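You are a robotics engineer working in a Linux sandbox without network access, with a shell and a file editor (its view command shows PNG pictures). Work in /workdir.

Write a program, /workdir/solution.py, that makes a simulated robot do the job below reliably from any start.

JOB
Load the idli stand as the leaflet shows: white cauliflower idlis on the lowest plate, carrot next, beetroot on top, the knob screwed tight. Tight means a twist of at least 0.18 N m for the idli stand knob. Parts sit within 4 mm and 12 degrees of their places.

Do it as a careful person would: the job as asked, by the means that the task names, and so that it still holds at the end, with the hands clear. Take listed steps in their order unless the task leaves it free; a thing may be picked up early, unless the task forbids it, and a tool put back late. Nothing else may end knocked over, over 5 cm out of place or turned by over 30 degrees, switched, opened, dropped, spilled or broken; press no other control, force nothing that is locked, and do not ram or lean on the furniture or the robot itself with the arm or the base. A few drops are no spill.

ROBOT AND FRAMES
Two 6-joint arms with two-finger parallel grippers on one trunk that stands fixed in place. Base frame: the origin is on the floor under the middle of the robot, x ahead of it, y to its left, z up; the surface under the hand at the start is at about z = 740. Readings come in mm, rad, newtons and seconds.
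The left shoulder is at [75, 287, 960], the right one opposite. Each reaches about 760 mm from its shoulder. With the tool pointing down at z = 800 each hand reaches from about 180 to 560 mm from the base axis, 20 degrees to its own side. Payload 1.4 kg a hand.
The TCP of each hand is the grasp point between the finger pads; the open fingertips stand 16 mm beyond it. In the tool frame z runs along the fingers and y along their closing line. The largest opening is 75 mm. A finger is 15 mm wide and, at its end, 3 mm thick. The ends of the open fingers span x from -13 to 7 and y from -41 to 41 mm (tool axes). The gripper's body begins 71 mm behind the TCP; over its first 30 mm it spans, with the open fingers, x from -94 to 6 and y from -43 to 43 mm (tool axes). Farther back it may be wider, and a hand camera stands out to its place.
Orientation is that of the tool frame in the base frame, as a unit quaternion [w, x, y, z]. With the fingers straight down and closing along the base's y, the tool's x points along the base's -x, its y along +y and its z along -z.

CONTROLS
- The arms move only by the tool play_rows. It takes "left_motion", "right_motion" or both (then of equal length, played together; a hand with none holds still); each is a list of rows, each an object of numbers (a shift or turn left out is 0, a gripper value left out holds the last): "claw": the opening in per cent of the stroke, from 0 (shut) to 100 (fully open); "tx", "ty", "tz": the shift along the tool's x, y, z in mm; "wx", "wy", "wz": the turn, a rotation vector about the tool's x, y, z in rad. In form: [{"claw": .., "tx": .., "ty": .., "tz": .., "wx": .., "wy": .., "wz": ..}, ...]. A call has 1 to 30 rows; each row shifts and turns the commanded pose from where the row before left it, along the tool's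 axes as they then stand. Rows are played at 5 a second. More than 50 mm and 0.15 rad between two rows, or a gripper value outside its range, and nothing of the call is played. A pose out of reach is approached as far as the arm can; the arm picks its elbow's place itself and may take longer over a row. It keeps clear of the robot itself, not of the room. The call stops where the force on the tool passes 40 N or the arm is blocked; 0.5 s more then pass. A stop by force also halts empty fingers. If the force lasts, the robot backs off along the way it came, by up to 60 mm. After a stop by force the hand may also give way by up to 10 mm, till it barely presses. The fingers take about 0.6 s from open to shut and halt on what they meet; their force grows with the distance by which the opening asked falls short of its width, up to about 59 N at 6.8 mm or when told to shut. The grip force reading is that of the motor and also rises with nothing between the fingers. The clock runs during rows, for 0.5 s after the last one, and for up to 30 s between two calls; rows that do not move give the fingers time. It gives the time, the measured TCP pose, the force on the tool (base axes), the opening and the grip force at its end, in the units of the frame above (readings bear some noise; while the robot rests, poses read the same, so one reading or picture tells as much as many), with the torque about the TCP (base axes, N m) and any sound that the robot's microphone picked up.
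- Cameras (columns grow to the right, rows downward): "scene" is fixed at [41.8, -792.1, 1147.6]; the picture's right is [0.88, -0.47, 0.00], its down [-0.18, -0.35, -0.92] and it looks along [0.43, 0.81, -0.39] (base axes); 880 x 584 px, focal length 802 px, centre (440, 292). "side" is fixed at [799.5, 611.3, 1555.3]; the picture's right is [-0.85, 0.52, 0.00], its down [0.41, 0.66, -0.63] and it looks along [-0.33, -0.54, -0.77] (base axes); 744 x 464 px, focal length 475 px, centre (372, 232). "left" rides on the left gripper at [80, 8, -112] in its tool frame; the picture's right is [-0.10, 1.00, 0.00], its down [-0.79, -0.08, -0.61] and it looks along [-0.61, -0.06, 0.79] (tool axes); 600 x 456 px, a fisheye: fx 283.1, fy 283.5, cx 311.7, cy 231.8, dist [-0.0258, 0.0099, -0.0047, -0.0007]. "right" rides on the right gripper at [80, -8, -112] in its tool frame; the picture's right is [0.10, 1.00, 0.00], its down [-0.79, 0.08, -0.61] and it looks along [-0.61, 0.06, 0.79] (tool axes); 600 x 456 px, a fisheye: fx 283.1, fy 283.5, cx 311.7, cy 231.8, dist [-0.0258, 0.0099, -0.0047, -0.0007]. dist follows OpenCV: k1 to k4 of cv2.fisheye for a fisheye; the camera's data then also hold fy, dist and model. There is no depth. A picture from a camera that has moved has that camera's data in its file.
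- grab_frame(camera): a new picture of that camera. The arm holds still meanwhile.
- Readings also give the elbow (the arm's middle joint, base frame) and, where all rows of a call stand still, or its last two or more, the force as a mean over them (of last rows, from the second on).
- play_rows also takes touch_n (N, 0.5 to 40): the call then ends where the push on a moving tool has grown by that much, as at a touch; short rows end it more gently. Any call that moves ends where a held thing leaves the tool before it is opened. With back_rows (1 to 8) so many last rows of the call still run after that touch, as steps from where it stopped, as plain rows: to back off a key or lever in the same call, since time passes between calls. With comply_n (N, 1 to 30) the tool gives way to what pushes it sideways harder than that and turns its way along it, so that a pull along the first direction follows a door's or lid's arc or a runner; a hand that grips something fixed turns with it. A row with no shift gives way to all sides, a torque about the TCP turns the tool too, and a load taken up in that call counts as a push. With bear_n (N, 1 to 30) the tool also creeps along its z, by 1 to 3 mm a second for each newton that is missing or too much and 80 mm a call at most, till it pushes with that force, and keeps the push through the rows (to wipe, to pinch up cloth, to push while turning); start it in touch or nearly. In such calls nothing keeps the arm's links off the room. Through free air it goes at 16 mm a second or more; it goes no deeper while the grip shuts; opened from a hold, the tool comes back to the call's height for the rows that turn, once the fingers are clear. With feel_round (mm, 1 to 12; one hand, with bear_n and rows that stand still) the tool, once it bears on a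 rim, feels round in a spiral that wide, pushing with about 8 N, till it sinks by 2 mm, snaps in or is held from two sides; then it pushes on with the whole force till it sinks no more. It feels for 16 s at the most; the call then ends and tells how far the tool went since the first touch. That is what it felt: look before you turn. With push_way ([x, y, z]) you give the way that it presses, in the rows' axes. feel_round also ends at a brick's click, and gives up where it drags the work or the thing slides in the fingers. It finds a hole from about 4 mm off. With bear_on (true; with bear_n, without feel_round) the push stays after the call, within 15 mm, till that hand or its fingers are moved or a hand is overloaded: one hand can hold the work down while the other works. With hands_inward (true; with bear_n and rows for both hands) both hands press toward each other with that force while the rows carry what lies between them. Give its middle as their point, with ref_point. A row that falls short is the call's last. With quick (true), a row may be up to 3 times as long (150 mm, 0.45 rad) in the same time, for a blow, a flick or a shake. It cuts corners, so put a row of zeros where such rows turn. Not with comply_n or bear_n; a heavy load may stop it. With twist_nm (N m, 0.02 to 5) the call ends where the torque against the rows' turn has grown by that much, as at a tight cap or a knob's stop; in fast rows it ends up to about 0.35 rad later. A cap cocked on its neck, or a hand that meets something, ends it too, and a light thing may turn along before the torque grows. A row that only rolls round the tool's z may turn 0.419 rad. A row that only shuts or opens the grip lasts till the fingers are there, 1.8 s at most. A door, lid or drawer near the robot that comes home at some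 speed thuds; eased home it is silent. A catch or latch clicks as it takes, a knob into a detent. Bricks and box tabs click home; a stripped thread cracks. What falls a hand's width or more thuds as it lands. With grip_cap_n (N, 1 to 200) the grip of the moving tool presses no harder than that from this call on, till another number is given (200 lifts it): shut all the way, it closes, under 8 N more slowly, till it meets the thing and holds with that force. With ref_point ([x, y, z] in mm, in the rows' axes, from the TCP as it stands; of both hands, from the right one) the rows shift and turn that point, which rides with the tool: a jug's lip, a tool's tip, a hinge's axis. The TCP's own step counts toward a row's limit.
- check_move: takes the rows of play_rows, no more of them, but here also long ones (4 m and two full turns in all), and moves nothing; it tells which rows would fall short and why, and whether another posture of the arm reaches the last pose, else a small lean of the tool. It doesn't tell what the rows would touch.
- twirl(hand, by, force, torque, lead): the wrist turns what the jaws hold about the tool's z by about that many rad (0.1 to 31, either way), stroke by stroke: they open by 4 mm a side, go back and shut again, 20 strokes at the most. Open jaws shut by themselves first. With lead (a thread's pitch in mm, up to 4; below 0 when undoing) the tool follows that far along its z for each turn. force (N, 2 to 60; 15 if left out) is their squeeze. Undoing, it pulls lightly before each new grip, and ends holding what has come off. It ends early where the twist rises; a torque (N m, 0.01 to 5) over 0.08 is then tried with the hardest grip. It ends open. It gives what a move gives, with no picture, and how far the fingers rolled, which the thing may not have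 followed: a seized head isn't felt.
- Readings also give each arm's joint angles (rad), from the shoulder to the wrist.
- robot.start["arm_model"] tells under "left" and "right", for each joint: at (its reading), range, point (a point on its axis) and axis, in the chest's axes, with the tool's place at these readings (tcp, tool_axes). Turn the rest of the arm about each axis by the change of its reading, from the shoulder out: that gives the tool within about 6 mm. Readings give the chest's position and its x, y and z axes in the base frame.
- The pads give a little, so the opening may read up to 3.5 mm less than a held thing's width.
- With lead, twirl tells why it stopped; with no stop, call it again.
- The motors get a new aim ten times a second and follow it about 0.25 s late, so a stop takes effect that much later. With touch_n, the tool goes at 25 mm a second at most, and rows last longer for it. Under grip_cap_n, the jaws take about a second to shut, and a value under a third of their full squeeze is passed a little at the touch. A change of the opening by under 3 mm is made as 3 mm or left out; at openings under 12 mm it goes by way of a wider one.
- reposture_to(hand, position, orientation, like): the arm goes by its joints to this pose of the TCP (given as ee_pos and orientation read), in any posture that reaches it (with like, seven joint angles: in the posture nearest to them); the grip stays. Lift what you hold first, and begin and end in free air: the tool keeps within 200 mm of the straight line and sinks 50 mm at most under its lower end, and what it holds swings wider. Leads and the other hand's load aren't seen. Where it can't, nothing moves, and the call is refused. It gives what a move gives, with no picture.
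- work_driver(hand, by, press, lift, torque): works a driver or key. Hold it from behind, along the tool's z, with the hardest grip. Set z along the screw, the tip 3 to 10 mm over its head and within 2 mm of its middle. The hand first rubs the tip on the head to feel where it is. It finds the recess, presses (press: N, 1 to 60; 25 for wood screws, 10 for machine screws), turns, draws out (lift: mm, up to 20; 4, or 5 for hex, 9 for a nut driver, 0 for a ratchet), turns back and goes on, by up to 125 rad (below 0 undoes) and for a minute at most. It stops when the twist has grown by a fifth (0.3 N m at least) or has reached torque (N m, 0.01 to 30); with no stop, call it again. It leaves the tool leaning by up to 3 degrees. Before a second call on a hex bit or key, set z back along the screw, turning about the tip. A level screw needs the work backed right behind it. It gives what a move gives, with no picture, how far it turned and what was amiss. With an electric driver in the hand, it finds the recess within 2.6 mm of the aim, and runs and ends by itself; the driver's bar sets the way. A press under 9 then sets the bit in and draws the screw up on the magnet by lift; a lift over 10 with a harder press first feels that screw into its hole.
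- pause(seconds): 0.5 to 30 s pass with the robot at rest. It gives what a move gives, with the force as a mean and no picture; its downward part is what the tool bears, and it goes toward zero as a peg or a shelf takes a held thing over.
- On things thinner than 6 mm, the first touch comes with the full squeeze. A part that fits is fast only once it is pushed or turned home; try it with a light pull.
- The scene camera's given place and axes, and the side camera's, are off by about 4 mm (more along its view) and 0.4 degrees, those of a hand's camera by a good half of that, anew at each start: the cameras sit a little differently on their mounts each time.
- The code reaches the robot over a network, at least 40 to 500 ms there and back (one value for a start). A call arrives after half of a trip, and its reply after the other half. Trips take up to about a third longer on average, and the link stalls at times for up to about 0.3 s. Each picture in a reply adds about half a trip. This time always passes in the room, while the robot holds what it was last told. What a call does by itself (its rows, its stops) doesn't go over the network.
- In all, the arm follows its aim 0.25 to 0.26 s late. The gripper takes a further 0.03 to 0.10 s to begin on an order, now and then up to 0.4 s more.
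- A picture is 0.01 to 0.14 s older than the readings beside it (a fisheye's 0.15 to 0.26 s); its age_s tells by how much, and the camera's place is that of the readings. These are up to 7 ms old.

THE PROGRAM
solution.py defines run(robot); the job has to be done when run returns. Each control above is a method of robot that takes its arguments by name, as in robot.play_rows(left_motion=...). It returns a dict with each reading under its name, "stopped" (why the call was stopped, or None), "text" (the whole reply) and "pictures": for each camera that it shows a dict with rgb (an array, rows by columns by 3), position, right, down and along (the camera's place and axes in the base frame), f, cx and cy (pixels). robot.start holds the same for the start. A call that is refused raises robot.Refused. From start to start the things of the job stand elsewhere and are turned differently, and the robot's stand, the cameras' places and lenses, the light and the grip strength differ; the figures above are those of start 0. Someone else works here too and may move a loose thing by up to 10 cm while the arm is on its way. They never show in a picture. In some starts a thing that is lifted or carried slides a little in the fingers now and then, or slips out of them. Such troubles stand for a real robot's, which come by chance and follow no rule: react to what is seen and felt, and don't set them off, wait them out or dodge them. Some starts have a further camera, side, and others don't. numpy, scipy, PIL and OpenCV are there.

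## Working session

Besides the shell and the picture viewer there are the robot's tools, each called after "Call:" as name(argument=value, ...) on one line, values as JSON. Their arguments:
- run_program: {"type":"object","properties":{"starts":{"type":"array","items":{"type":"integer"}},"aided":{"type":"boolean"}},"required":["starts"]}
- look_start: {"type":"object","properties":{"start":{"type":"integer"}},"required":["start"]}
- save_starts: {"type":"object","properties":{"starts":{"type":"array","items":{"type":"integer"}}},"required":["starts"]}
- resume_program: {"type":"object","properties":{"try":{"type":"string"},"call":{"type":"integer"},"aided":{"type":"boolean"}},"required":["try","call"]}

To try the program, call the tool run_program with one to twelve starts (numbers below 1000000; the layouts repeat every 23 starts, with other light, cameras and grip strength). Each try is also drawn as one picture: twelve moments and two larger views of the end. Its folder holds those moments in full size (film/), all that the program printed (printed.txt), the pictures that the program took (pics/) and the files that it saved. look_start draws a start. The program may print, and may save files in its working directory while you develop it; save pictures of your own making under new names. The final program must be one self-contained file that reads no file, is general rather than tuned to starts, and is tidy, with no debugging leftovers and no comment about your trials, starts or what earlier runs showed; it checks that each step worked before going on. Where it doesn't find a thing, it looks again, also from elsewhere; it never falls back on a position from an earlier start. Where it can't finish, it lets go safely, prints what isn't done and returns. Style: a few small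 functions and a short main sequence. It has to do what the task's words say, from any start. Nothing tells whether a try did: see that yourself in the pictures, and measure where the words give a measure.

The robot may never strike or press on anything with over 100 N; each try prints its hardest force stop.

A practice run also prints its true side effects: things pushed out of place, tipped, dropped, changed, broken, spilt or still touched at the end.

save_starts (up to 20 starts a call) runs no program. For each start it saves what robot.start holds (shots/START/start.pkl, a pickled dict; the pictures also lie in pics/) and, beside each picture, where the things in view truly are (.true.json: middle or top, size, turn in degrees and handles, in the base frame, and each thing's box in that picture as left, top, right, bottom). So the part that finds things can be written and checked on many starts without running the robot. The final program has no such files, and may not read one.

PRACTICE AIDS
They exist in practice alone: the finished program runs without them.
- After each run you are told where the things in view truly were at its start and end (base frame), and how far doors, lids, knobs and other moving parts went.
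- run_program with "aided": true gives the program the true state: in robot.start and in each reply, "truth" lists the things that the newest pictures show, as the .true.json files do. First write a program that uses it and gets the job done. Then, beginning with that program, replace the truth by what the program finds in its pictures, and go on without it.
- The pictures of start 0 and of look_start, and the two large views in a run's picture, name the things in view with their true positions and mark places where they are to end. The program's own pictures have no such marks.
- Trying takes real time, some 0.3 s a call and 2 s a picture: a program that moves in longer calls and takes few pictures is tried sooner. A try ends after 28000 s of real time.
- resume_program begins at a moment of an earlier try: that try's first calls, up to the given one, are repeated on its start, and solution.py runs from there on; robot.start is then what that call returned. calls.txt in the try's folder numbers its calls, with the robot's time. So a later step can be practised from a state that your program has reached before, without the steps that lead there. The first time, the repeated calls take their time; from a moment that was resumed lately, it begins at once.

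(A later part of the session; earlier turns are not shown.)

View /workdir/tmp/a.png

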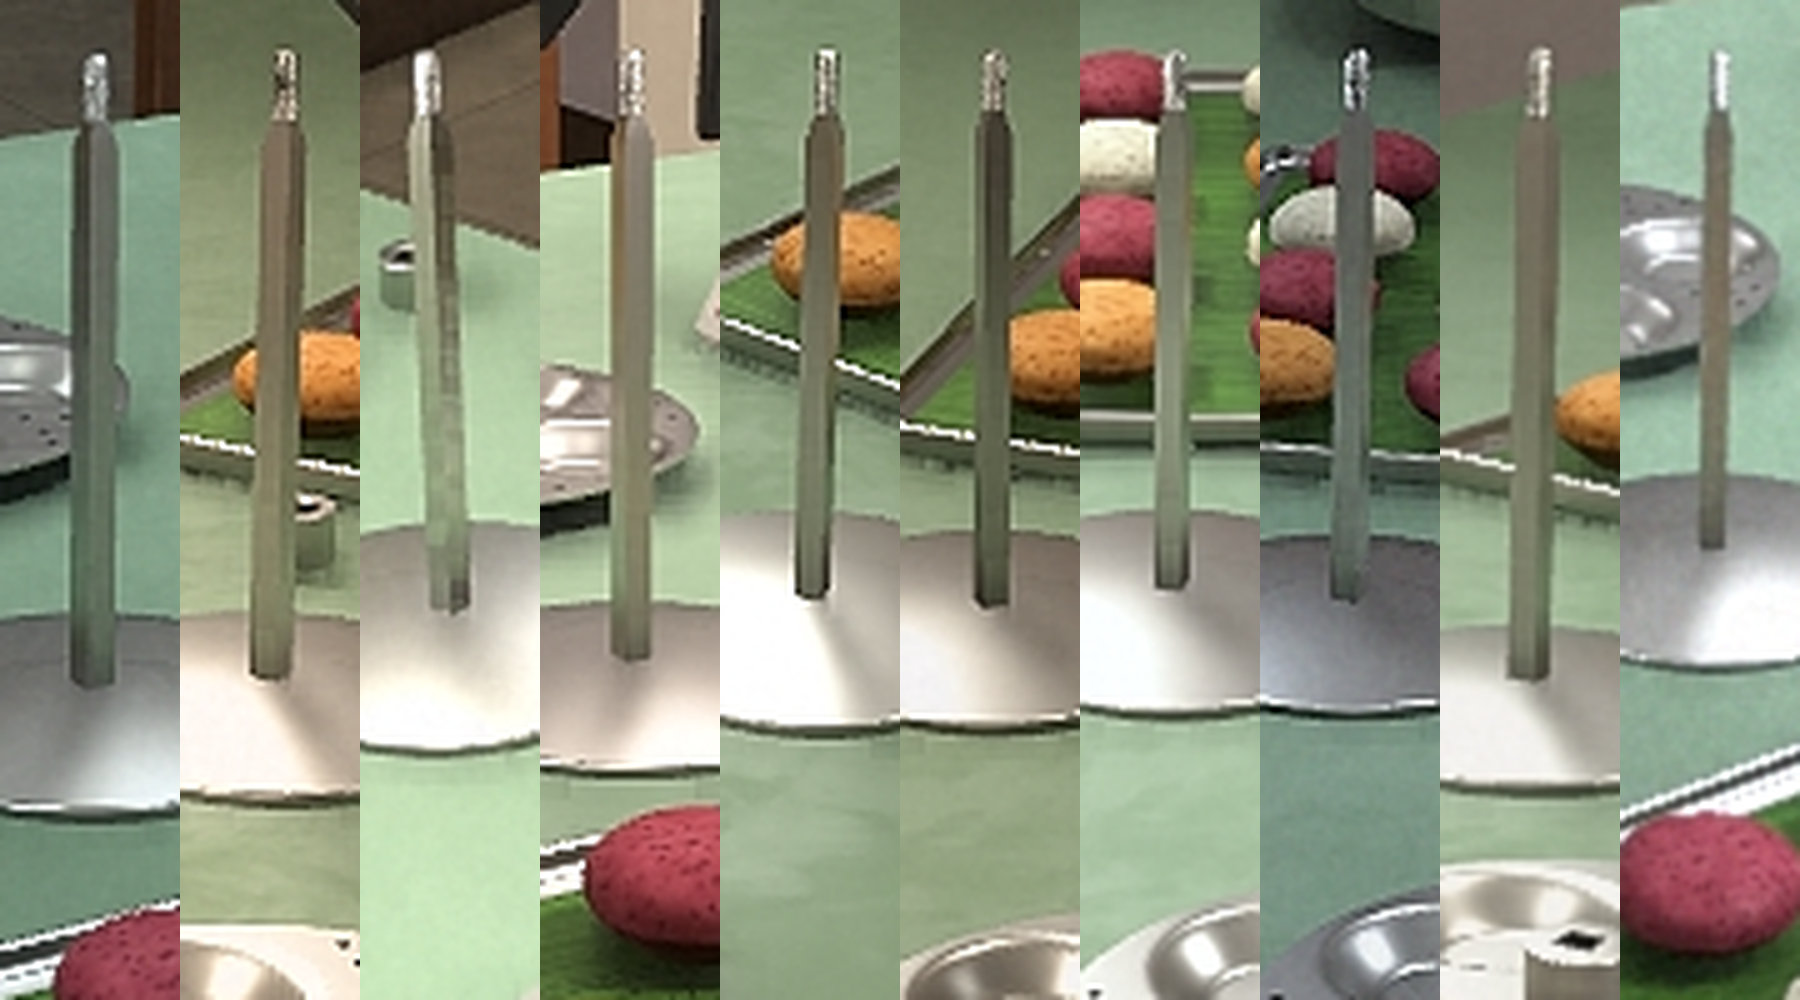

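View /workdir/tmp/b.png

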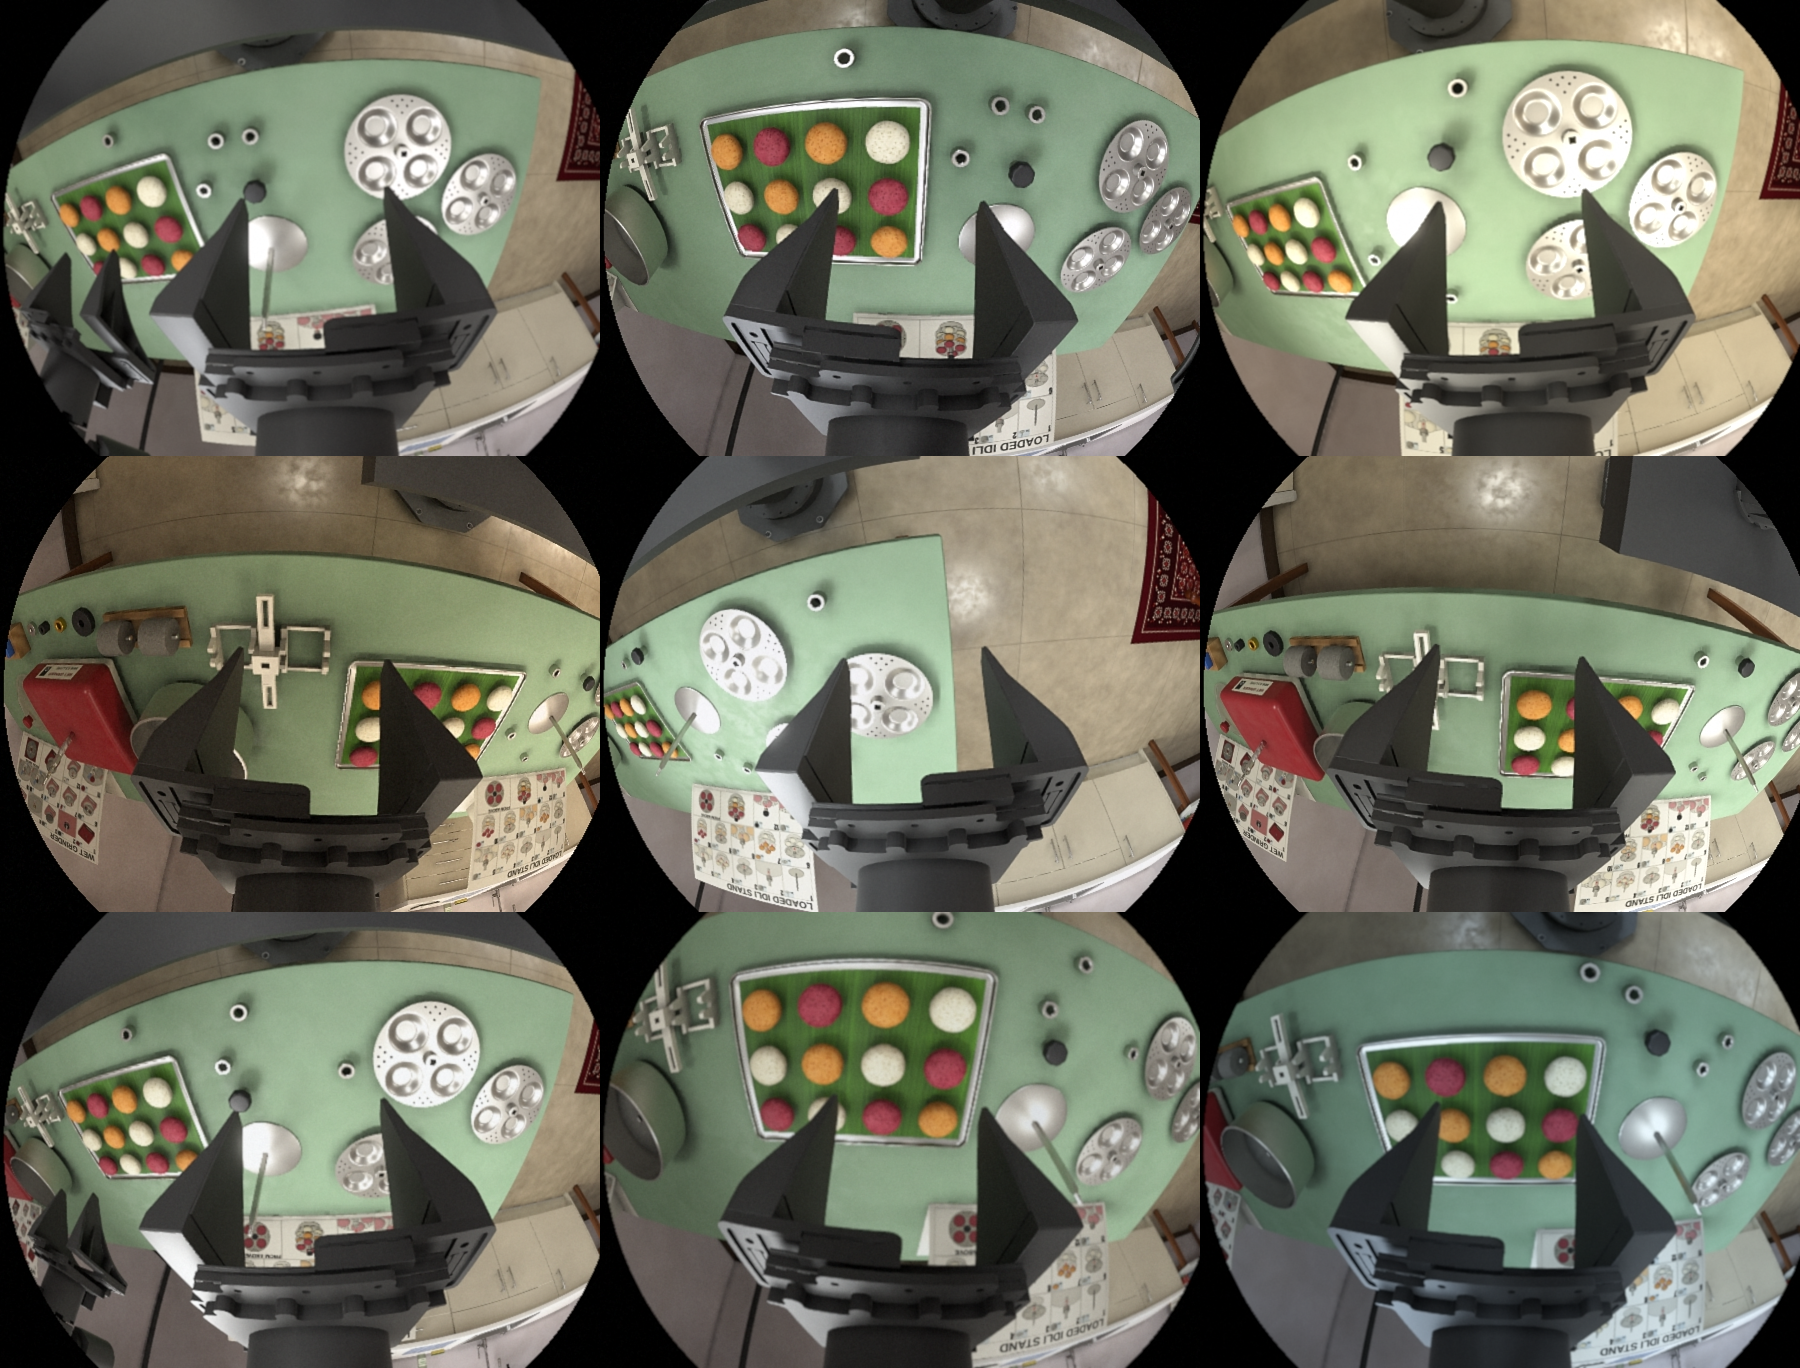

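```bash
cd /workdir; cat > solution.py <<'E'
import time, os, sys, numpy as np
def run(robot):
    print(os.getcwd(), os.listdir('.'), sys.version, os.cpu_count(), os.path.exists('/workdir/shots'))
    print([m for m in dir(robot) if not m.startswith('_')])
    print(robot.start.keys())
    def show(tag,r):
        print('-----',tag, round(time.time()-t0,2), list(r.keys()), list(r.get('pictures',{}).keys()))
        print(r['text'])
    t0=time.time()
    show('still',robot.play_rows(left_motion=[{}]))
    show('still',robot.play_rows(left_motion=[{'tx':0}]))
    show('x-30',robot.play_rows(left_motion=[{'tx':-30}]))
    show('x+30',robot.play_rows(left_motion=[{'tx':30}]))
    show('x-1',robot.play_rows(left_motion=[{'tx':-1}]))
    show('x-1',robot.play_rows(left_motion=[{'tx':-1}]))
    show('x-1',robot.play_rows(left_motion=[{'tx':-1}]))
    show('grab',robot.grab_frame(camera='left'))
    show('pause',robot.pause(seconds=0.5))
    show('check',robot.check_move(left_motion=[{'tx':-400}]))
    show('check',robot.check_move(left_motion=[{'wz':3.0}]))
    show('rep',robot.reposture_to(hand='left',position=[350,200,950],orientation=[0,0,1,0]))
    show('still',robot.play_rows(left_motion=[{'tx':0}]))
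    show('shut',robot.play_rows(left_motion=[{'claw':0}]))
    show('grab',robot.grab_frame(camera='left'))
    show('grab',robot.grab_frame(camera='scene'))
E
```

```text
(no output)
```

Call:
run_program(starts=[0], aided=true)

```text
start 0: the program ran to its end; ended at 10 s after 16 calls; force stops 0; side effects: none; picture: runs/003_start0/film.png
truly, at the start (base frame, mm): idli stand foot middle [483.0, 14.0, 825.0], turned -86.0 degrees; spacer middle [238.0, -206.0, 748.0], turned -54.0 degrees; idli plate middle [329.0, 225.0, 754.0], turned -91.0 degrees; small cauliflower idli middle [339.0, -155.0, 757.0], turned -99.0 degrees; small cauliflower idli middle [415.0, -228.0, 757.0], turned 6.0 degrees; small cauliflower idli middle [419.0, -378.0, 757.0], turned -67.0 degrees; small cauliflower idli middle [491.0, -301.0, 757.0], turned 158.0 degrees; spacer middle [283.0, -27.0, 748.0], turned -108.0 degrees; idli plate middle [522.0, 231.0, 754.0], turned -56.0 degrees; small carrot idli middle [341.0, -230.0, 757.0], turned 158.0 degrees; small carrot idli middle [345.0, -380.0, 757.0], turned -156.0 degrees; small carrot idli middle [417.0, -303.0, 757.0], turned 102.0 degrees; small carrot idli middle [487.0, -151.0, 757.0], turned -39.0 degrees; spacer middle [355.0, -66.0, 748.0], turned 67.0 degrees; idli plate middle [420.0, 385.0, 754.0], turned -105.0 degrees; small beetroot idli middle [343.0, -305.0, 757.0], turned 78.0 degrees
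truly, at the end (base frame, mm): idli stand foot middle [483.0, 14.0, 825.0], turned -86.0 degrees; spacer middle [238.0, -206.0, 748.0], turned -54.0 degrees; idli plate middle [329.0, 225.0, 754.0], turned -91.0 degrees; small cauliflower idli middle [339.0, -155.0, 757.0], turned -99.0 degrees; small cauliflower idli middle [415.0, -228.0, 757.0], turned 6.0 degrees; small cauliflower idli middle [419.0, -378.0, 757.0], turned -67.0 degrees; small cauliflower idli middle [491.0, -301.0, 757.0], turned 158.0 degrees; spacer middle [283.0, -27.0, 748.0], turned -108.0 degrees; idli plate middle [522.0, 231.0, 754.0], turned -56.0 degrees; small carrot idli middle [341.0, -230.0, 757.0], turned 158.0 degrees; small carrot idli middle [345.0, -380.0, 757.0], turned -156.0 degrees; small carrot idli middle [417.0, -303.0, 757.0], turned 102.0 degrees; small carrot idli middle [487.0, -151.0, 757.0], turned -39.0 degrees; spacer middle [355.0, -66.0, 748.0], turned 67.0 degrees; idli plate middle [420.0, 385.0, 754.0], turned -105.0 degrees; small beetroot idli middle [343.0, -305.0, 757.0], turned 78.0 degrees
angles', 'right_elbow', "left joints allow a turn about the tool's z of", 'chest position', 'chest axes', 'truth', 'pictures'] []
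t: 8.6
left_ee_pos: [350.5, 199.9, 954.1]
left_orientation: [0.007, -0.002, 1.0, -0.003]
left_wrist_force: [-2.1, 0.9, 0.8]
left_mean force: [-0.56, 0.17, 0.7]
left_wrist_torque: [0.0, 0.0, 0.03]
left_finger_gap: 74.9
left_gripper_force: 0.0
left_joint angles: [0.29, 0.284, 0.0, 1.599, 1.243, 1.569, 0.295]
left_elbow: [150.1, 273.1, 1213.0]
right_ee_pos: [309.2, -124.0, 963.4]
right_orientation: [0.002, -0.004, 1.0, 0.008]
right_wrist_force: [0.3, -0.5, -0.3]
right_mean force: [0.08, 0.53, 0.06]
right_wrist_torque: [0.05, 0.0, 0.0]
right_finger_gap: 74.9
right_gripper_force: 0.0
right_joint angles: [0.536, 0.258, 0.0, 1.599, 1.274, 1.559, 0.529]
right_elbow: [135.0, -255.2, 1215.0]
left joints allow a turn about the tool's z of: [2.443, -1.745]
chest position: [-0.0, 0.2, 960.0]
chest axes: [[1.0, 0.0, 0.0], [0.0, 1.0, 0.0], [0.0, 0.0, 1.0]]
----- shut 8.6 ['stopped', 'text', 't', 'left_ee_pos', 'left_orientation', 'left_wrist_force', 'left_mean force', 'left_wrist_torque', 'left_finger_gap', 'left_gripper_force', 'left_joint angles', 'left_elbow', 'right_ee_pos', 'right_orientation', 'right_wrist_force', 'right_mean force', 'right_wrist_torque', 'right_finger_gap', 'right_gripper_force', 'right_joint angles', 'right_elbow', "left joints allow a turn about the tool's z of", 'chest position', 'chest axes', 'truth', 'pictures'] []
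t: 10.0
left_ee_pos: [350.3, 199.3, 953.2]
left_orientation: [0.005, -0.001, 1.0, -0.003]
left_wrist_force: [0.0, 0.4, 0.9]
left_mean force: [-0.45, 0.39, 0.4]
left_wrist_torque: [0.03, 0.0, 0.0]
left_finger_gap: 0.0
left_gripper_force: 45.7
left_joint angles: [0.291, 0.288, 0.0, 1.6, 1.243, 1.569, 0.293]
left_elbow: [150.9, 273.0, 1212.9]
right_ee_pos: [309.2, -124.0, 963.4]
right_orientation: [0.002, -0.004, 1.0, 0.008]
right_wrist_force: [-0.2, -0.7, -0.2]
right_mean force: [0.18, -0.1, 0.09]
right_wrist_torque: [0.0, -0.05, 0.0]
right_finger_gap: 74.9
right_gripper_force: 0.1
right_joint angles: [0.536, 0.258, 0.0, 1.599, 1.274, 1.559, 0.529]
right_elbow: [135.0, -255.2, 1215.0]
left joints allow a turn about the tool's z of: [2.443, -1.745]
chest position: [-0.0, 0.2, 960.0]
chest axes: [[1.0, 0.0, 0.0], [0.0, 1.0, 0.0], [0.0, 0.0, 1.0]]
----- grab 9.37 ['stopped', 'text', 'taken', 'truth', 'pictures'] ['left']
taken
----- grab 10.23 ['stopped', 'text', 'taken', 'truth', 'pictures'] ['scene']
taken
```

```bash
cd /workdir; ls -R runs | head -40; cat runs/003_start0/calls.txt; grep -v -E "^right|^chest" runs/003_start0/printed.txt | cut -c1-400 | sed "s/\['stopped'.*'pictures'\]//"
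```

```text
runs:
003_start0

runs/003_start0:
calls.txt
film
film.png
pics
printed.txt
solution.py

runs/003_start0/film:
00_0s.png
01_0s.png
02_5s.png
03_5s.png
04_5s.png
05_5s.png
06_10s.png
07_10s.png
08_10s.png
09_10s.png
10_10s.png
11_10s.png

runs/003_start0/pics:
000_left.json
000_left.png
000_right.json
000_right.png
000_scene.json
000_scene.png
000_side.json
000_side.png
009_left.json
009_left.png
016_left.json
016_left.png
017_scene.json
017_scene.png
1 0.8 s play_rows
2 1.6 s play_rows
3 2.4 s play_rows
4 3.1 s play_rows
5 3.9 s play_rows
6 4.7 s play_rows
7 5.5 s play_rows
8 5.5 s grab_frame
9 6.7 s pause
10 6.7 s check_move
11 6.8 s check_move
12 7.9 s reposture_to
13 8.6 s play_rows
14 10.0 s play_rows
15 10.1 s grab_frame
16 10.2 s grab_frame
/workdir/runs/003_start0 ['.link', 'solution.py', 'printed.txt', 'pics'] 3.13.15 (main, Aug  5 2026, 12:25:43) [GCC 15.3.0] 2 True
['Refused', 'start']
dict_keys(['stopped', 'text', 't', 'left_ee_pos', 'left_orientation', 'left_wrist_force', 'left_wrist_torque', 'left_finger_gap', 'left_gripper_force', 'left_joint angles', 'left_elbow', 'right_ee_pos', 'right_orientation', 'right_wrist_force', 'right_wrist_torque', 'right_finger_gap', 'right_gripper_force', 'right_joint angles', 'right_elbow', 'chest position', 'chest axes', 'truth', 'pictures', 
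----- still 0.63 ['stopped', 'text', 't', 'left_ee_pos', 'left_orientation', 'left_wrist_force', 'left_mean force', 'left_wrist_torque', 'left_finger_gap', 'left_gripper_force', 'left_joint angles', 'left_elbow', 'right_ee_pos', 'right_orientation', 'right_wrist_force', 'right_mean force', 'right_wrist_torque', 'right_finger_gap', 'right_gripper_force', 'right_joint angles', 'right_elbow', "left j
t: 0.8
left_ee_pos: [257.4, 88.5, 1002.9]
left_orientation: [0.002, 0.003, 1.0, -0.01]
left_wrist_force: [0.0, 0.7, 0.0]
left_mean force: [-0.12, -0.11, 0.01]
left_wrist_torque: [-0.03, -0.01, -0.04]
left_finger_gap: 74.9
left_gripper_force: 0.1
left_joint angles: [0.714, 0.176, 0.0, 1.543, 1.408, 1.559, 0.709]
left_elbow: [110.0, 257.1, 1220.0]
left joints allow a turn about the tool's z of: [2.967, -1.222]
----- still 1.2 ['stopped', 'text', 't', 'left_ee_pos', 'left_orientation', 'left_wrist_force', 'left_mean force', 'left_wrist_torque', 'left_finger_gap', 'left_gripper_force', 'left_joint angles', 'left_elbow', 'right_ee_pos', 'right_orientation', 'right_wrist_force', 'right_mean force', 'right_wrist_torque', 'right_finger_gap', 'right_gripper_force', 'right_joint angles', 'right_elbow', "left jo
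t: 1.6
left_ee_pos: [257.4, 88.5, 1002.9]
left_orientation: [0.002, 0.003, 1.0, -0.01]
left_wrist_force: [0.3, -0.6, -0.6]
left_mean force: [0.12, 0.06, -0.05]
left_wrist_torque: [-0.01, -0.01, -0.01]
left_finger_gap: 74.9
left_gripper_force: 0.1
left_joint angles: [0.714, 0.176, 0.0, 1.543, 1.408, 1.559, 0.709]
left_elbow: [110.0, 257.1, 1220.0]
left joints allow a turn about the tool's z of: [2.967, -1.222]
----- x-30 1.86 ['stopped', 'text', 't', 'left_ee_pos', 'left_orientation', 'left_wrist_force', 'left_wrist_torque', 'left_finger_gap', 'left_gripper_force', 'left_joint angles', 'left_elbow', 'right_ee_pos', 'right_orientation', 'right_wrist_force', 'right_wrist_torque', 'right_finger_gap', 'right_gripper_force', 'right_joint angles', 'right_elbow', "left joints allow a turn about the tool's z of
t: 2.4
left_ee_pos: [286.9, 87.7, 1003.9]
left_orientation: [0.006, 0.001, 1.0, -0.012]
left_wrist_force: [-3.6, 2.3, -3.0]
left_wrist_torque: [-0.01, -0.04, 0.04]
left_finger_gap: 74.9
left_gripper_force: 0.0
left_joint angles: [0.66, 0.258, 0.0, 1.435, 1.422, 1.56, 0.658]
left_elbow: [129.0, 246.0, 1215.0]
left joints allow a turn about the tool's z of: [2.793, -1.396]
----- x+30 2.45 ['stopped', 'text', 't', 'left_ee_pos', 'left_orientation', 'left_wrist_force', 'left_wrist_torque', 'left_finger_gap', 'left_gripper_force', 'left_joint angles', 'left_elbow', 'right_ee_pos', 'right_orientation', 'right_wrist_force', 'right_wrist_torque', 'right_finger_gap', 'right_gripper_force', 'right_joint angles', 'right_elbow', "left joints allow a turn about the tool's z of
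t: 3.1
left_ee_pos: [257.5, 89.9, 1001.0]
left_orientation: [-0.003, 0.004, 1.0, -0.004]
left_wrist_force: [3.9, -2.0, 1.7]
left_wrist_torque: [0.03, 0.02, -0.04]
left_finger_gap: 74.9
left_gripper_force: 0.0
left_joint angles: [0.71, 0.187, 0.0, 1.539, 1.415, 1.559, 0.703]
left_elbow: [111.8, 255.1, 1219.1]
left joints allow a turn about the tool's z of: [2.967, -1.222]
----- x-1 3.02 ['stopped', 'text', 't', 'left_ee_pos', 'left_orientation', 'left_wrist_force', 'left_wrist_torque', 'left_finger_gap', 'left_gripper_force', 'left_joint angles', 'left_elbow', 'right_ee_pos', 'right_orientation', 'right_wrist_force', 'right_wrist_torque', 'right_finger_gap', 'right_gripper_force', 'right_joint angles', 'right_elbow', "left joints allow a turn about the tool's z of"
t: 3.9
left_ee_pos: [257.7, 89.7, 1000.8]
left_orientation: [-0.003, 0.004, 1.0, -0.005]
left_wrist_force: [1.6, -1.8, 1.3]
left_wrist_torque: [0.01, 0.04, 0.0]
left_finger_gap: 74.9
left_gripper_force: 0.0
left_joint angles: [0.71, 0.187, 0.0, 1.539, 1.415, 1.559, 0.702]
left_elbow: [111.8, 255.1, 1219.1]
left joints allow a turn about the tool's z of: [2.967, -1.222]
----- x-1 3.61 ['stopped', 'text', 't', 'left_ee_pos', 'left_orientation', 'left_wrist_force', 'left_wrist_torque', 'left_finger_gap', 'left_gripper_force', 'left_joint angles', 'left_elbow', 'right_ee_pos', 'right_orientation', 'right_wrist_force', 'right_wrist_torque', 'right_finger_gap', 'right_gripper_force', 'right_joint angles', 'right_elbow', "left joints allow a turn about the tool's z of"
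t: 4.7
left_ee_pos: [258.0, 90.1, 1000.6]
left_orientation: [-0.003, 0.003, 1.0, -0.004]
left_wrist_force: [0.7, -0.3, -0.7]
left_wrist_torque: [-0.03, 0.04, -0.02]
left_finger_gap: 74.9
left_gripper_force: 0.1
left_joint angles: [0.709, 0.187, 0.0, 1.539, 1.415, 1.559, 0.702]
left_elbow: [111.8, 255.1, 1219.1]
left joints allow a turn about the tool's z of: [2.967, -1.396]
----- x-1 4.23 ['stopped', 'text', 't', 'left_ee_pos', 'left_orientation', 'left_wrist_force', 'left_wrist_torque', 'left_finger_gap', 'left_gripper_force', 'left_joint angles', 'left_elbow', 'right_ee_pos', 'right_orientation', 'right_wrist_force', 'right_wrist_torque', 'right_finger_gap', 'right_gripper_force', 'right_joint angles', 'right_elbow', "left joints allow a turn about the tool's z of"
t: 5.5
left_ee_pos: [258.0, 90.1, 1000.7]
left_orientation: [-0.003, 0.003, 1.0, -0.004]
left_wrist_force: [0.9, 0.2, -0.1]
left_wrist_torque: [0.02, 0.07, -0.02]
left_finger_gap: 74.9
left_gripper_force: 0.1
left_joint angles: [0.709, 0.187, 0.0, 1.539, 1.415, 1.559, 0.702]
left_elbow: [111.8, 255.1, 1219.1]
left joints allow a turn about the tool's z of: [2.967, -1.396]
----- grab 5.35  ['left']
taken
----- pause 6.11 ['stopped', 'text', 't', 'left_ee_pos', 'left_orientation', 'left_wrist_force', 'left_mean force', 'left_wrist_torque', 'left_finger_gap', 'left_gripper_force', 'left_joint angles', 'left_elbow', 'right_ee_pos', 'right_orientation', 'right_wrist_force', 'right_mean force', 'right_wrist_torque', 'right_finger_gap', 'right_gripper_force', 'right_joint angles', 'right_elbow', 'chest 
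t: 6.7
left_ee_pos: [258.0, 90.1, 1000.7]
left_orientation: [-0.003, 0.003, 1.0, -0.004]
left_wrist_force: [0.5, -0.1, 0.1]
left_mean force: [0.66, -0.67, 0.38]
left_wrist_torque: [0.03, 0.04, 0.0]
left_finger_gap: 74.9
left_gripper_force: 0.2
left_joint angles: [0.709, 0.187, 0.0, 1.539, 1.414, 1.559, 0.702]
left_elbow: [111.8, 255.1, 1219.1]
----- check 6.26  []
left hand would fall short: row 1 (row 1: joint 4 at its end (1 is at the shoulder); short by 302.0 mm and 0.0 rad; no clear posture reaches the last pose from here)
----- check 6.37  []
every row is in reach
----- rep 7.11 ['stopped', 'text', 't', 'left_ee_pos', 'left_orientation', 'left_wrist_force', 'left_wrist_torque', 'left_finger_gap', 'left_gripper_force', 'left_joint angles', 'left_elbow', 'right_ee_pos', 'right_orientation', 'right_wrist_force', 'right_wrist_torque', 'right_finger_gap', 'right_gripper_force', 'right_joint angles', 'right_elbow', 'chest position', 'chest axes', 'truth', 'pictur
t: 7.9
left_ee_pos: [350.2, 199.3, 954.4]
left_orientation: [0.007, -0.002, 1.0, -0.003]
left_wrist_force: [-2.0, 1.7, -1.1]
left_wrist_torque: [-0.07, -0.05, 0.01]
left_finger_gap: 74.9
left_gripper_force: 0.1
left_joint angles: [0.293, 0.284, 0.0, 1.599, 1.244, 1.569, 0.297]
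left_elbow: [150.1, 273.1, 1213.0]
----- still 7.68 ['stopped', 'text', 't', 'left_ee_pos', 'left_orientation', 'left_wrist_force', 'left_mean force', 'left_wrist_torque', 'left_finger_gap', 'left_gripper_force', 'left_joint angles', 'left_elbow', 'right_ee_pos', 'right_orientation', 'right_wrist_force', 'right_mean force', 'right_wrist_torque', 'right_finger_gap', 'right_gripper_force', 'right_joint angles', 'right_elbow', "left j
t: 8.6
left_ee_pos: [350.5, 199.9, 954.1]
left_orientation: [0.007, -0.002, 1.0, -0.003]
left_wrist_force: [-2.1, 0.9, 0.8]
left_mean force: [-0.56, 0.17, 0.7]
left_wrist_torque: [0.0, 0.0, 0.03]
left_finger_gap: 74.9
left_gripper_force: 0.0
left_joint angles: [0.29, 0.284, 0.0, 1.599, 1.243, 1.569, 0.295]
left_elbow: [150.1, 273.1, 1213.0]
left joints allow a turn about the tool's z of: [2.443, -1.745]
----- shut 8.6 ['stopped', 'text', 't', 'left_ee_pos', 'left_orientation', 'left_wrist_force', 'left_mean force', 'left_wrist_torque', 'left_finger_gap', 'left_gripper_force', 'left_joint angles', 'left_elbow', 'right_ee_pos', 'right_orientation', 'right_wrist_force', 'right_mean force', 'right_wrist_torque', 'right_finger_gap', 'right_gripper_force', 'right_joint angles', 'right_elbow', "left joi
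t: 10.0
left_ee_pos: [350.3, 199.3, 953.2]
left_orientation: [0.005, -0.001, 1.0, -0.003]
left_wrist_force: [0.0, 0.4, 0.9]
left_mean force: [-0.45, 0.39, 0.4]
left_wrist_torque: [0.03, 0.0, 0.0]
left_finger_gap: 0.0
left_gripper_force: 45.7
left_joint angles: [0.291, 0.288, 0.0, 1.6, 1.243, 1.569, 0.293]
left_elbow: [150.9, 273.0, 1212.9]
left joints allow a turn about the tool's z of: [2.443, -1.745]
----- grab 9.37  ['left']
taken
----- grab 10.23  ['scene']
taken
```

```bash
cd /workdir; mkdir -p dev; cat > dev/geo.py <<'E'
import numpy as np, cv2, json, pickle
from scipy.spatial.transform import Rotation as Rot
from scipy.optimize import least_squares
def camR(p): return np.array([p['right'],p['down'],p['along']],float).T
def proj_c(p,X):
    X=np.atleast_2d(X)
    if p.get('model')=='fisheye':
        r=np.hypot(X[:,0],X[:,1])+1e-9; th=np.arctan2(r,X[:,2]); k=p['dist']
        td=th*(1+k[0]*th**2+k[1]*th**4+k[2]*th**6+k[3]*th**8)
        return np.c_[p['f']*td*X[:,0]/r+p['cx'],p['fy']*td*X[:,1]/r+p['cy']]
    return np.c_[p['f']*X[:,0]/X[:,2]+p['cx'],p['f']*X[:,1]/X[:,2]+p['cy']]
def proj(p,X,R=None,t=None):
    R=camR(p) if R is None else R; t=np.array(p['position']) if t is None else t
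    return proj_c(p,(np.atleast_2d(X)-t)@R)
def qR(q): return Rot.from_quat([q[1],q[2],q[3],q[0]]).as_matrix()
E
cat > dev/pnp0.py <<'E'
import sys; sys.path.insert(0,'/workdir/dev')
from geo import *
np.set_printoptions(precision=1,suppress=True,linewidth=200)
def shape(t):
    c=np.array(t['centre']); a=np.linspace(0,6.283,60); n=t['name']
    if 'small' in n:
        return np.concatenate([c+np.c_[26*np.cos(e)*np.cos(a),26*np.cos(e)*np.sin(a),13.5*np.sin(e)+0*a] for e in np.linspace(-1.2,1.4,12)])
    if n=='spacer': return np.concatenate([c+np.c_[11.5*np.cos(a),11.5*np.sin(a),z+0*a] for z in(-8,8)])
    if n=='idli plate': return c+np.c_[80.5*np.cos(a),80.5*np.sin(a),-1+0*a]
for s in range(24):
    st=pickle.load(open(f'/workdir/shots/{s}/start.pkl','rb'))
    for c in('left','right'):
        p=st['pictures'][c]; T=[t for t in json.load(open(f'/workdir/shots/{s}/pics/000_{c}.true.json'))['things'] if 'foot' not in t['name']]
        if len(T)<8: continue
        R0=camR(p); t0=np.array(p['position']); tcp=np.array(st[c+'_ee_pos'])
        def res(x):
            dR=Rot.from_rotvec(x[:3]).as_matrix(); R=dR@R0; t=tcp+dR@(t0-tcp)+x[3:]; out=[]
            for th in T:
                u=proj(p,shape(th),R,t); out+=list(np.r_[u.min(0),u.max(0)]-th['box'])
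            return np.array(out)
        r=least_squares(res,np.zeros(6),loss='cauchy',f_scale=4,x_scale=[.01]*3+[1]*3)
        r=least_squares(res,r.x,loss='cauchy',f_scale=1,x_scale=[.01]*3+[1]*3)
        print(s,c,tcp,'rot',np.degrees(r.x[:3]),'tcp err',r.x[3:],'med',np.median(abs(r.fun)).round(2))
E
python3 dev/pnp0.py
```

```text
0 left [ 257.4   88.6 1002.9] rot [ 3.7  1.8 -0. ] tcp err [6.9 7.2 2.2] med 0.76
0 right [ 309.1 -124.   963.4] rot [-1.   1.3 -2.6] tcp err [ 1.3 -4.3 -4.8] med 1.33
1 left [353.8 184.4 965.1] rot [1.  6.  1.6] tcp err [ 3.7  8.7 -2.3] med 0.84Traceback (most recent call last):
  File "/workdir/dev/pnp0.py", line 21, in <module>
    r=least_squares(res,np.zeros(6),loss='cauchy',f_scale=4,x_scale=[.01]*3+[1]*3)
    return func(*args, **kwargs)
    vector_fun = VectorFunction(
        fun_wrapped,
    ...<6 lines>...
        workers=workers
    )
    self._update_fun()
    ~~~~~~~~~~~~~~~~^^
    self.f = self.fun_wrapped(xp_copy(self.x))
             ~~~~~~~~~~~~~~~~^^^^^^^^^^^^^^^^^
    return np.atleast_1d(self.fun(x))
                         ~~~~~~~~^^^
    return self.f(x, *self.args, **self.kwargs)
           ~~~~~~^^^^^^^^^^^^^^^^^^^^^^^^^^^^^^
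  File "/workdir/dev/pnp0.py", line 19, in res
    u=proj(p,shape(th),R,t); out+=list(np.r_[u.min(0),u.max(0)]-th['box'])
                                                                ~~^^^^^^^
KeyError: 'box'
```

```bash
cd /workdir; sed -i "s/if 'foot' not in t\['name'\]\]/if 'foot' not in t['name'] and 'box' in t and shape(t) is not None]/" dev/pnp0.py; python3 dev/pnp0.py; python3 - <<'E'
import json,glob,collections
c=collections.Counter()
for f in glob.glob('/workdir/shots/*/pics/*.true.json'):
    d=json.load(open(f))
    for t in d['things']: c[(t['name'],tuple(t['size']),tuple(sorted(t.keys())))]+=1
for k,v in c.items(): print(k,v)
E
```

```text
0 left [ 257.4   88.6 1002.9] rot [ 3.7  1.8 -0. ] tcp err [6.9 7.2 2.2] med 0.76
0 right [ 309.1 -124.   963.4] rot [-1.   1.3 -2.6] tcp err [ 1.3 -4.3 -4.8] med 1.33
1 left [353.8 184.4 965.1] rot [1.  6.  1.6] tcp err [ 3.7  8.7 -2.3] med 0.84
1 right [ 264.5 -464.9  961.2] rot [-0.8 -1.5 -2.3] tcp err [ 1.6 -7.4 -2.5] med 0.91
2 left [293.5 407.2 959.5] rot [-0.2 -0.1 -2.6] tcp err [-0.2 -0.5  1.4] med 0.67
2 right [ 217.  -511.5  963.9] rot [-0.6  0.6 -1.3] tcp err [ 2.1 -1.  -1.8] med 0.81
3 left [266.1  70.5 996.6] rot [-2.5 -1.7 -0.5] tcp err [ 2.  -6.1 -4.6] med 0.88
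3 right [ 365.3 -244.8  963.8] rot [ 1.3 -1.  -1.1] tcp err [ 1.2 -0.1 -6.3] med 1.95
4 left [ 253.3   97.5 1022. ] rot [0.5 2.  2.7] tcp err [ 6.   5.2 -3.9] med 0.55
4 right [ 242.3 -484.9 1001. ] rot [-1.9 -0.   1.4] tcp err [ 0.3 -5.3 -5.2] med 0.68
5 left [325.1  89.8 964.2] rot [ 3.2 -0.2 -0.2] tcp err [ 5.9  3.1 -1.7] med 0.93
5 right [ 241.7 -488.8 1008.9] rot [0.4 0.7 1.2] tcp err [ 5.4  2.2 -4.9] med 0.45
6 left [307.7 135.  963.1] rot [0.9 3.6 2.4] tcp err [-0.2  4.8 -4.6] med 0.61
6 right [ 277.9 -447.5  987.1] rot [-0.7 -2.  -1.4] tcp err [16.9 -7.1 -5.3] med 0.61
7 left [272.7  28.4 963.6] rot [-0.9 -0.9  6.2] tcp err [-4.2  0.5 -4.7] med 1.04
7 right [ 311.7 -242.4  962.8] rot [-1.1  0.5  0.2] tcp err [ 4.1 -4.1 -4. ] med 1.2
8 left [303.1 147.1 963.3] rot [ 0.6 -1.  -2.6] tcp err [ 3.1  3.  -4.4] med 0.7
8 right [ 338.6 -203.1  964.4] rot [-0.9 -0.5 -3. ] tcp err [ 2.5  0.2 -2.4] med 0.78
9 left [265.2  62.3 963.3] rot [0.3 0.5 4.3] tcp err [ 4.7  2.4 -1.9] med 0.86
9 right [ 239.2 -489.9  990.7] rot [ 4.4  2.4 -4.6] tcp err [10.5 12.1 -7.7] med 0.7
10 left [307.  130.1 987.8] rot [0.4 3.  1.6] tcp err [ 0.5 10.   5.7] med 0.74
10 right [ 260.4 -462.  1008.4] rot [ 2.6  4.6 -2.1] tcp err [11.1  8.7 -0.3] med 0.52
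11 left [267.7  50.1 964.9] rot [ 0.2  1.1 -3.4] tcp err [ 2.6  1.7 -7.9] med 0.82
11 right [ 275.2 -281.7 1002.2] rot [ 0.4 -3.3 -0.6] tcp err [-0.7  1.2 -1.5] med 1.27
12 left [271.   28.4 965.5] rot [ 2.7  3.5 -0.9] tcp err [12.3  9.4 -5.3] med 0.62
12 right [ 337.9 -254.5  963.6] rot [-1.7 -0.1  3.9] tcp err [-0.6  0.1 -4.3] med 1.31
13 left [262.7  74.4 987.5] rot [1.1 0.2 1.3] tcp err [1.9 8.7 2.7] med 0.49
13 right [ 252.6 -476.3  962.2] rot [ 2.   1.9 -2. ] tcp err [5.  6.1 1.5] med 0.63
14 left [274.8  19.8 964.5] rot [ 1.9 -2.2 -0.6] tcp err [ 3.1  2.4 -6.7] med 0.8
14 right [ 350.4 -262.4  964.1] rot [ 1.7 -1.5  1.7] tcp err [ 3.9 -1.8  0.1] med 1.59
15 left [306.9 132.4 994.4] rot [ 1.1 -5.7 -3.2] tcp err [-10.2  -4.4 -10.8] med 1.41
15 right [ 377.2 -201.5  963.5] rot [ 0.1  0.3 -5.8] tcp err [-14.6 -14.4  -7.7] med 2.49
16 left [312.4 125.2 963.3] rot [ 1.5 -0.9  0.2] tcp err [ 4.2  5.  -7.8] med 1.36
16 right [ 318.1 -100.4  963.8] rot [-1.7  1.1 -1.5] tcp err [-1.1 -7.2 -0.3] med 1.38
17 left [275.4   0.7 964.2] rot [ 0.4  2.  -0.3] tcp err [ 2.2  6.8 -1.8] med 0.65
17 right [ 273.6 -284.2 1026.4] rot [ 0.6  0.2 -0.2] tcp err [ 3.7 -5.1  3.4] med 0.75
18 left [319.3  98.4 965. ] rot [1.8 2.8 0.3] tcp err [ 3.1  7.4 -1.6] med 0.84
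18 right [ 252.8 -475.   962.2] rot [-2.2 -2.2  2. ] tcp err [  5.3 -10.5   1. ] med 0.69
19 left [270.   40.8 962.7] rot [-2.  -3.   0.2] tcp err [-5.7 -7.1 -6.3] med 0.96
19 right [ 330.5 -217.3  963.3] rot [1.3 3.1 0.8] tcp err [ 3.7  0.6 -4.7] med 1.23
20 left [271.   50.7 964. ] rot [-0.2 -2.   1.2] tcp err [ 5.3 -6.  -3. ] med 0.71
20 right [ 213.8 -512.2  961.8] rot [1.2 0.6 3.1] tcp err [ 6.1  4.4 -4. ] med 0.63
21 left [ 292.2  163.1 1024. ] rot [ 2.2 -5.7 -7.3] tcp err [-5.7 -2.8 -7.5] med 0.84
21 right [318.2 -98.7 964.8] rot [-1.2  1.5 -0. ] tcp err [ 3.8 -5.2 -0.9] med 1.31
22 left [262.   72.6 989.2] rot [ 0.8 -0.8  1.4] tcp err [0.3 1.1 2.6] med 0.55
22 right [ 352.7 -248.4  963.4] rot [-0.7  0.9 -1.1] tcp err [-2.6 -3.2 -1.8] med 0.88
23 left [321.1 102.7 984.8] rot [ 2.5  0.9 -0.3] tcp err [  2.2   8.5 -10. ] med 1.26
23 right [ 342.8 -196.1  963.4] rot [-0.1  1.  -2.9] tcp err [-1.4 -6.6 -4.3] med 1.67
('idli stand foot', (124.0, 124.0, 171.0), ('box', 'centre', 'foot_top_z', 'name', 'size', 'tilt', 'yaw')) 160
('spacer', (23.0, 23.0, 16.0), ('box', 'centre', 'foot_top_z', 'name', 'size', 'tilt', 'yaw')) 472
('idli plate', (161.0, 161.0, 28.0), ('box', 'centre', 'foot_top_z', 'name', 'size', 'tilt', 'yaw')) 480
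('small cauliflower idli', (52.0, 52.0, 27.0), ('box', 'centre', 'foot_top_z', 'name', 'size', 'tilt', 'yaw')) 621
('small carrot idli', (52.0, 52.0, 27.0), ('box', 'centre', 'foot_top_z', 'name', 'size', 'tilt', 'yaw')) 609
('small beetroot idli', (52.0, 52.0, 27.0), ('box', 'centre', 'foot_top_z', 'name', 'size', 'tilt', 'yaw')) 159
('small cauliflower idli', (52.0, 52.0, 27.0), ('centre', 'foot_top_z', 'name', 'size', 'tilt', 'yaw')) 19
('small carrot idli', (52.0, 52.0, 27.0), ('centre', 'foot_top_z', 'name', 'size', 'tilt', 'yaw')) 31
('small beetroot idli', (52.0, 52.0, 27.0), ('centre', 'foot_top_z', 'name', 'size', 'tilt', 'yaw')) 1
('spacer', (23.0, 23.0, 16.0), ('centre', 'foot_top_z', 'name', 'size', 'tilt', 'yaw')) 8
```

```bash
cd /workdir; cat > dev/kin.py <<'E'
import numpy as np
from scipy.spatial.transform import Rotation as Rot
def rx(a): c,s=np.cos(a),np.sin(a); return np.array([[1,0,0],[0,c,-s],[0,s,c]])
def ry(a): c,s=np.cos(a),np.sin(a); return np.array([[c,0,s],[0,1,0],[-s,0,c]])
def rz(a): c,s=np.cos(a),np.sin(a); return np.array([[c,-s,0],[s,c,0],[0,0,1]])
L1,L2,B2,L3,L4,OX=264.,252.25,0.2402,74.,167.,44.
LO=np.array([-2.583,-1.536,0.035,-1.536,0.035,-2.059]); HI=np.array([3.019,2.059,3.054,1.536,3.107,2.059])
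def fk(side,q):
    # side +1 left, -1 right
    A=rz(-side*q[0]); p=np.array([60,300*side,960.])+A@[20,0,0]
    A=A@ry(q[1]); p=p+A@[0,0,L1]
    A=A@ry(q[2]); p=p+A@ry(-B2)@[0,0,L2]
    A=A@ry(q[3]); p=p+A@[0,0,L3]
    A=A@rx(-side*(q[4]-np.pi/2))@rz(-side*q[5])
    return p+A@[OX,0,L4],A
def ik(side,p,R):
    w=p-R@[OX,0,L4]-[60,300*side,960.]
    az=np.arctan2(w[1],w[0]); M=rz(-az)@R
    z=M[:,2]; pitch=np.arctan2(z[0],z[2])%(2*np.pi); a=-np.arcsin(np.clip(z[1],-1,1))
    N=(ry(pitch)@rx(a)).T@M; b=np.arctan2(N[1,0],N[0,0])
    r=np.hypot(w[0],w[1])-20-L3*np.sin(pitch); h=w[2]-L3*np.cos(pitch)
    c=(r*r+h*h-L1*L1-L2*L2)/(2*L1*L2)
    if abs(c)>1: return None
    e=np.arccos(c); q2=np.arctan2(r,h)-np.arctan2(L2*np.sin(e),L1+L2*c); q3=e+B2
    return np.array([-side*az,q2,q3,pitch-q2-q3,np.pi/2-side*a,-side*b])
def tool(psi,theta=0.):
    # psi: azimuth of tool x ; theta>0 : tool x points upward
    return rz(psi)@ry(-theta)@np.diag([1.,-1,-1])
def margin(side,p,R):
    q=ik(side,np.array(p,float),R)
    if q is None: return -1
    lo=LO.copy(); lo[2]=0.24+0.35
    return min((q-lo).min(),(HI-q).min())
E
cat > dev/t_kin.py <<'E'
import sys; sys.path.insert(0,'/workdir/dev')
from kin import *; from geo import *
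np.set_printoptions(precision=3,suppress=True,linewidth=200)
for s in range(4):
    st=pickle.load(open(f'/workdir/shots/{s}/start.pkl','rb'))
    for side,c in((1,'left'),(-1,'right')):
        m=st['arm_model'][c]; q=np.delete(m['at'],2); p,R=fk(side,q)
        print(p-[0,0,960]-m['tcp'],Rot.from_matrix(R.T@np.array(m['tool_axes']).T).as_rotvec(),ik(side,p,R)-q)
# max reach (left arm), over psi, for tilt
for z in (765,800,860,940,960):
  for th in (25,20,15,10,0,-15,-30):
    best=(0,0); mn=999
    for psi in range(0,360,5):
        R=tool(np.radians(psi),np.radians(th))
        ok=[r for r in range(100,800,5) if margin(1,[60+r,300,z],R)>0.05]
        if ok and max(ok)>best[0]: best=(max(ok),psi,min(ok))
    print(z,th,best,end=' | ')
  print()
E
python3 dev/t_kin.py
```

```text
[-0.025 -0.035 -0.68 ] [-0. -0. -0.] [-0. -0. -0.  0.  0. -0.]
[ 0.056  0.062 -0.653] [ 0.  0. -0.] [ 0.  0.  0. -0.  0.  0.]
[ 0.091  0.029 -0.674] [0. 0. 0.] [ 0.  0. -0.  0.  0.  0.]
[-0.019 -0.058 -0.666] [-0.  0. -0.] [-0.  0. -0. -0.  0.  0.]
[ 0.006  0.031 -0.712] [ 0. -0. -0.] [-0. -0. -0.  0.  0. -0.]
[ 0.051 -0.03  -0.717] [-0.  0. -0.] [-0. -0. -0.  0.  0.  0.]
[ 0.082 -0.031 -0.691] [-0.  0.  0.] [ 0. -0.  0. -0.  0. -0.]
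[ 0.036  0.    -0.701] [ 0. -0. -0.] [-0.  0. -0.  0.  0. -0.]
765 25 (580, 60, 100) | 765 20 (575, 60, 110) | 765 15 (570, 60, 125) | 765 10 (560, 60, 130) | 765 0 (540, 65, 120) | 765 -15 (540, 150, 125) | 765 -30 (605, 170, 195) | 
800 25 (580, 60, 100) | 800 20 (570, 60, 100) | 800 15 (565, 60, 100) | 800 10 (555, 60, 100) | 800 0 (535, 65, 100) | 800 -15 (535, 145, 100) | 800 -30 (600, 165, 165) | 
860 25 (570, 60, 100) | 860 20 (560, 60, 100) | 860 15 (555, 60, 100) | 860 10 (545, 60, 100) | 860 0 (520, 65, 100) | 860 -15 (520, 140, 100) | 860 -30 (590, 175, 100) | 
940 25 (545, 60, 100) | 940 20 (535, 60, 100) | 940 15 (525, 60, 100) | 940 10 (515, 60, 100) | 940 0 (475, 65, 100) | 940 -15 (490, 150, 100) | 940 -30 (560, 170, 100) | 
960 25 (535, 60, 115) | 960 20 (525, 60, 115) | 960 15 (515, 60, 110) | 960 10 (500, 60, 110) | 960 0 (455, 60, 115) | 960 -15 (480, 150, 100) | 960 -30 (550, 170, 100) | 
```

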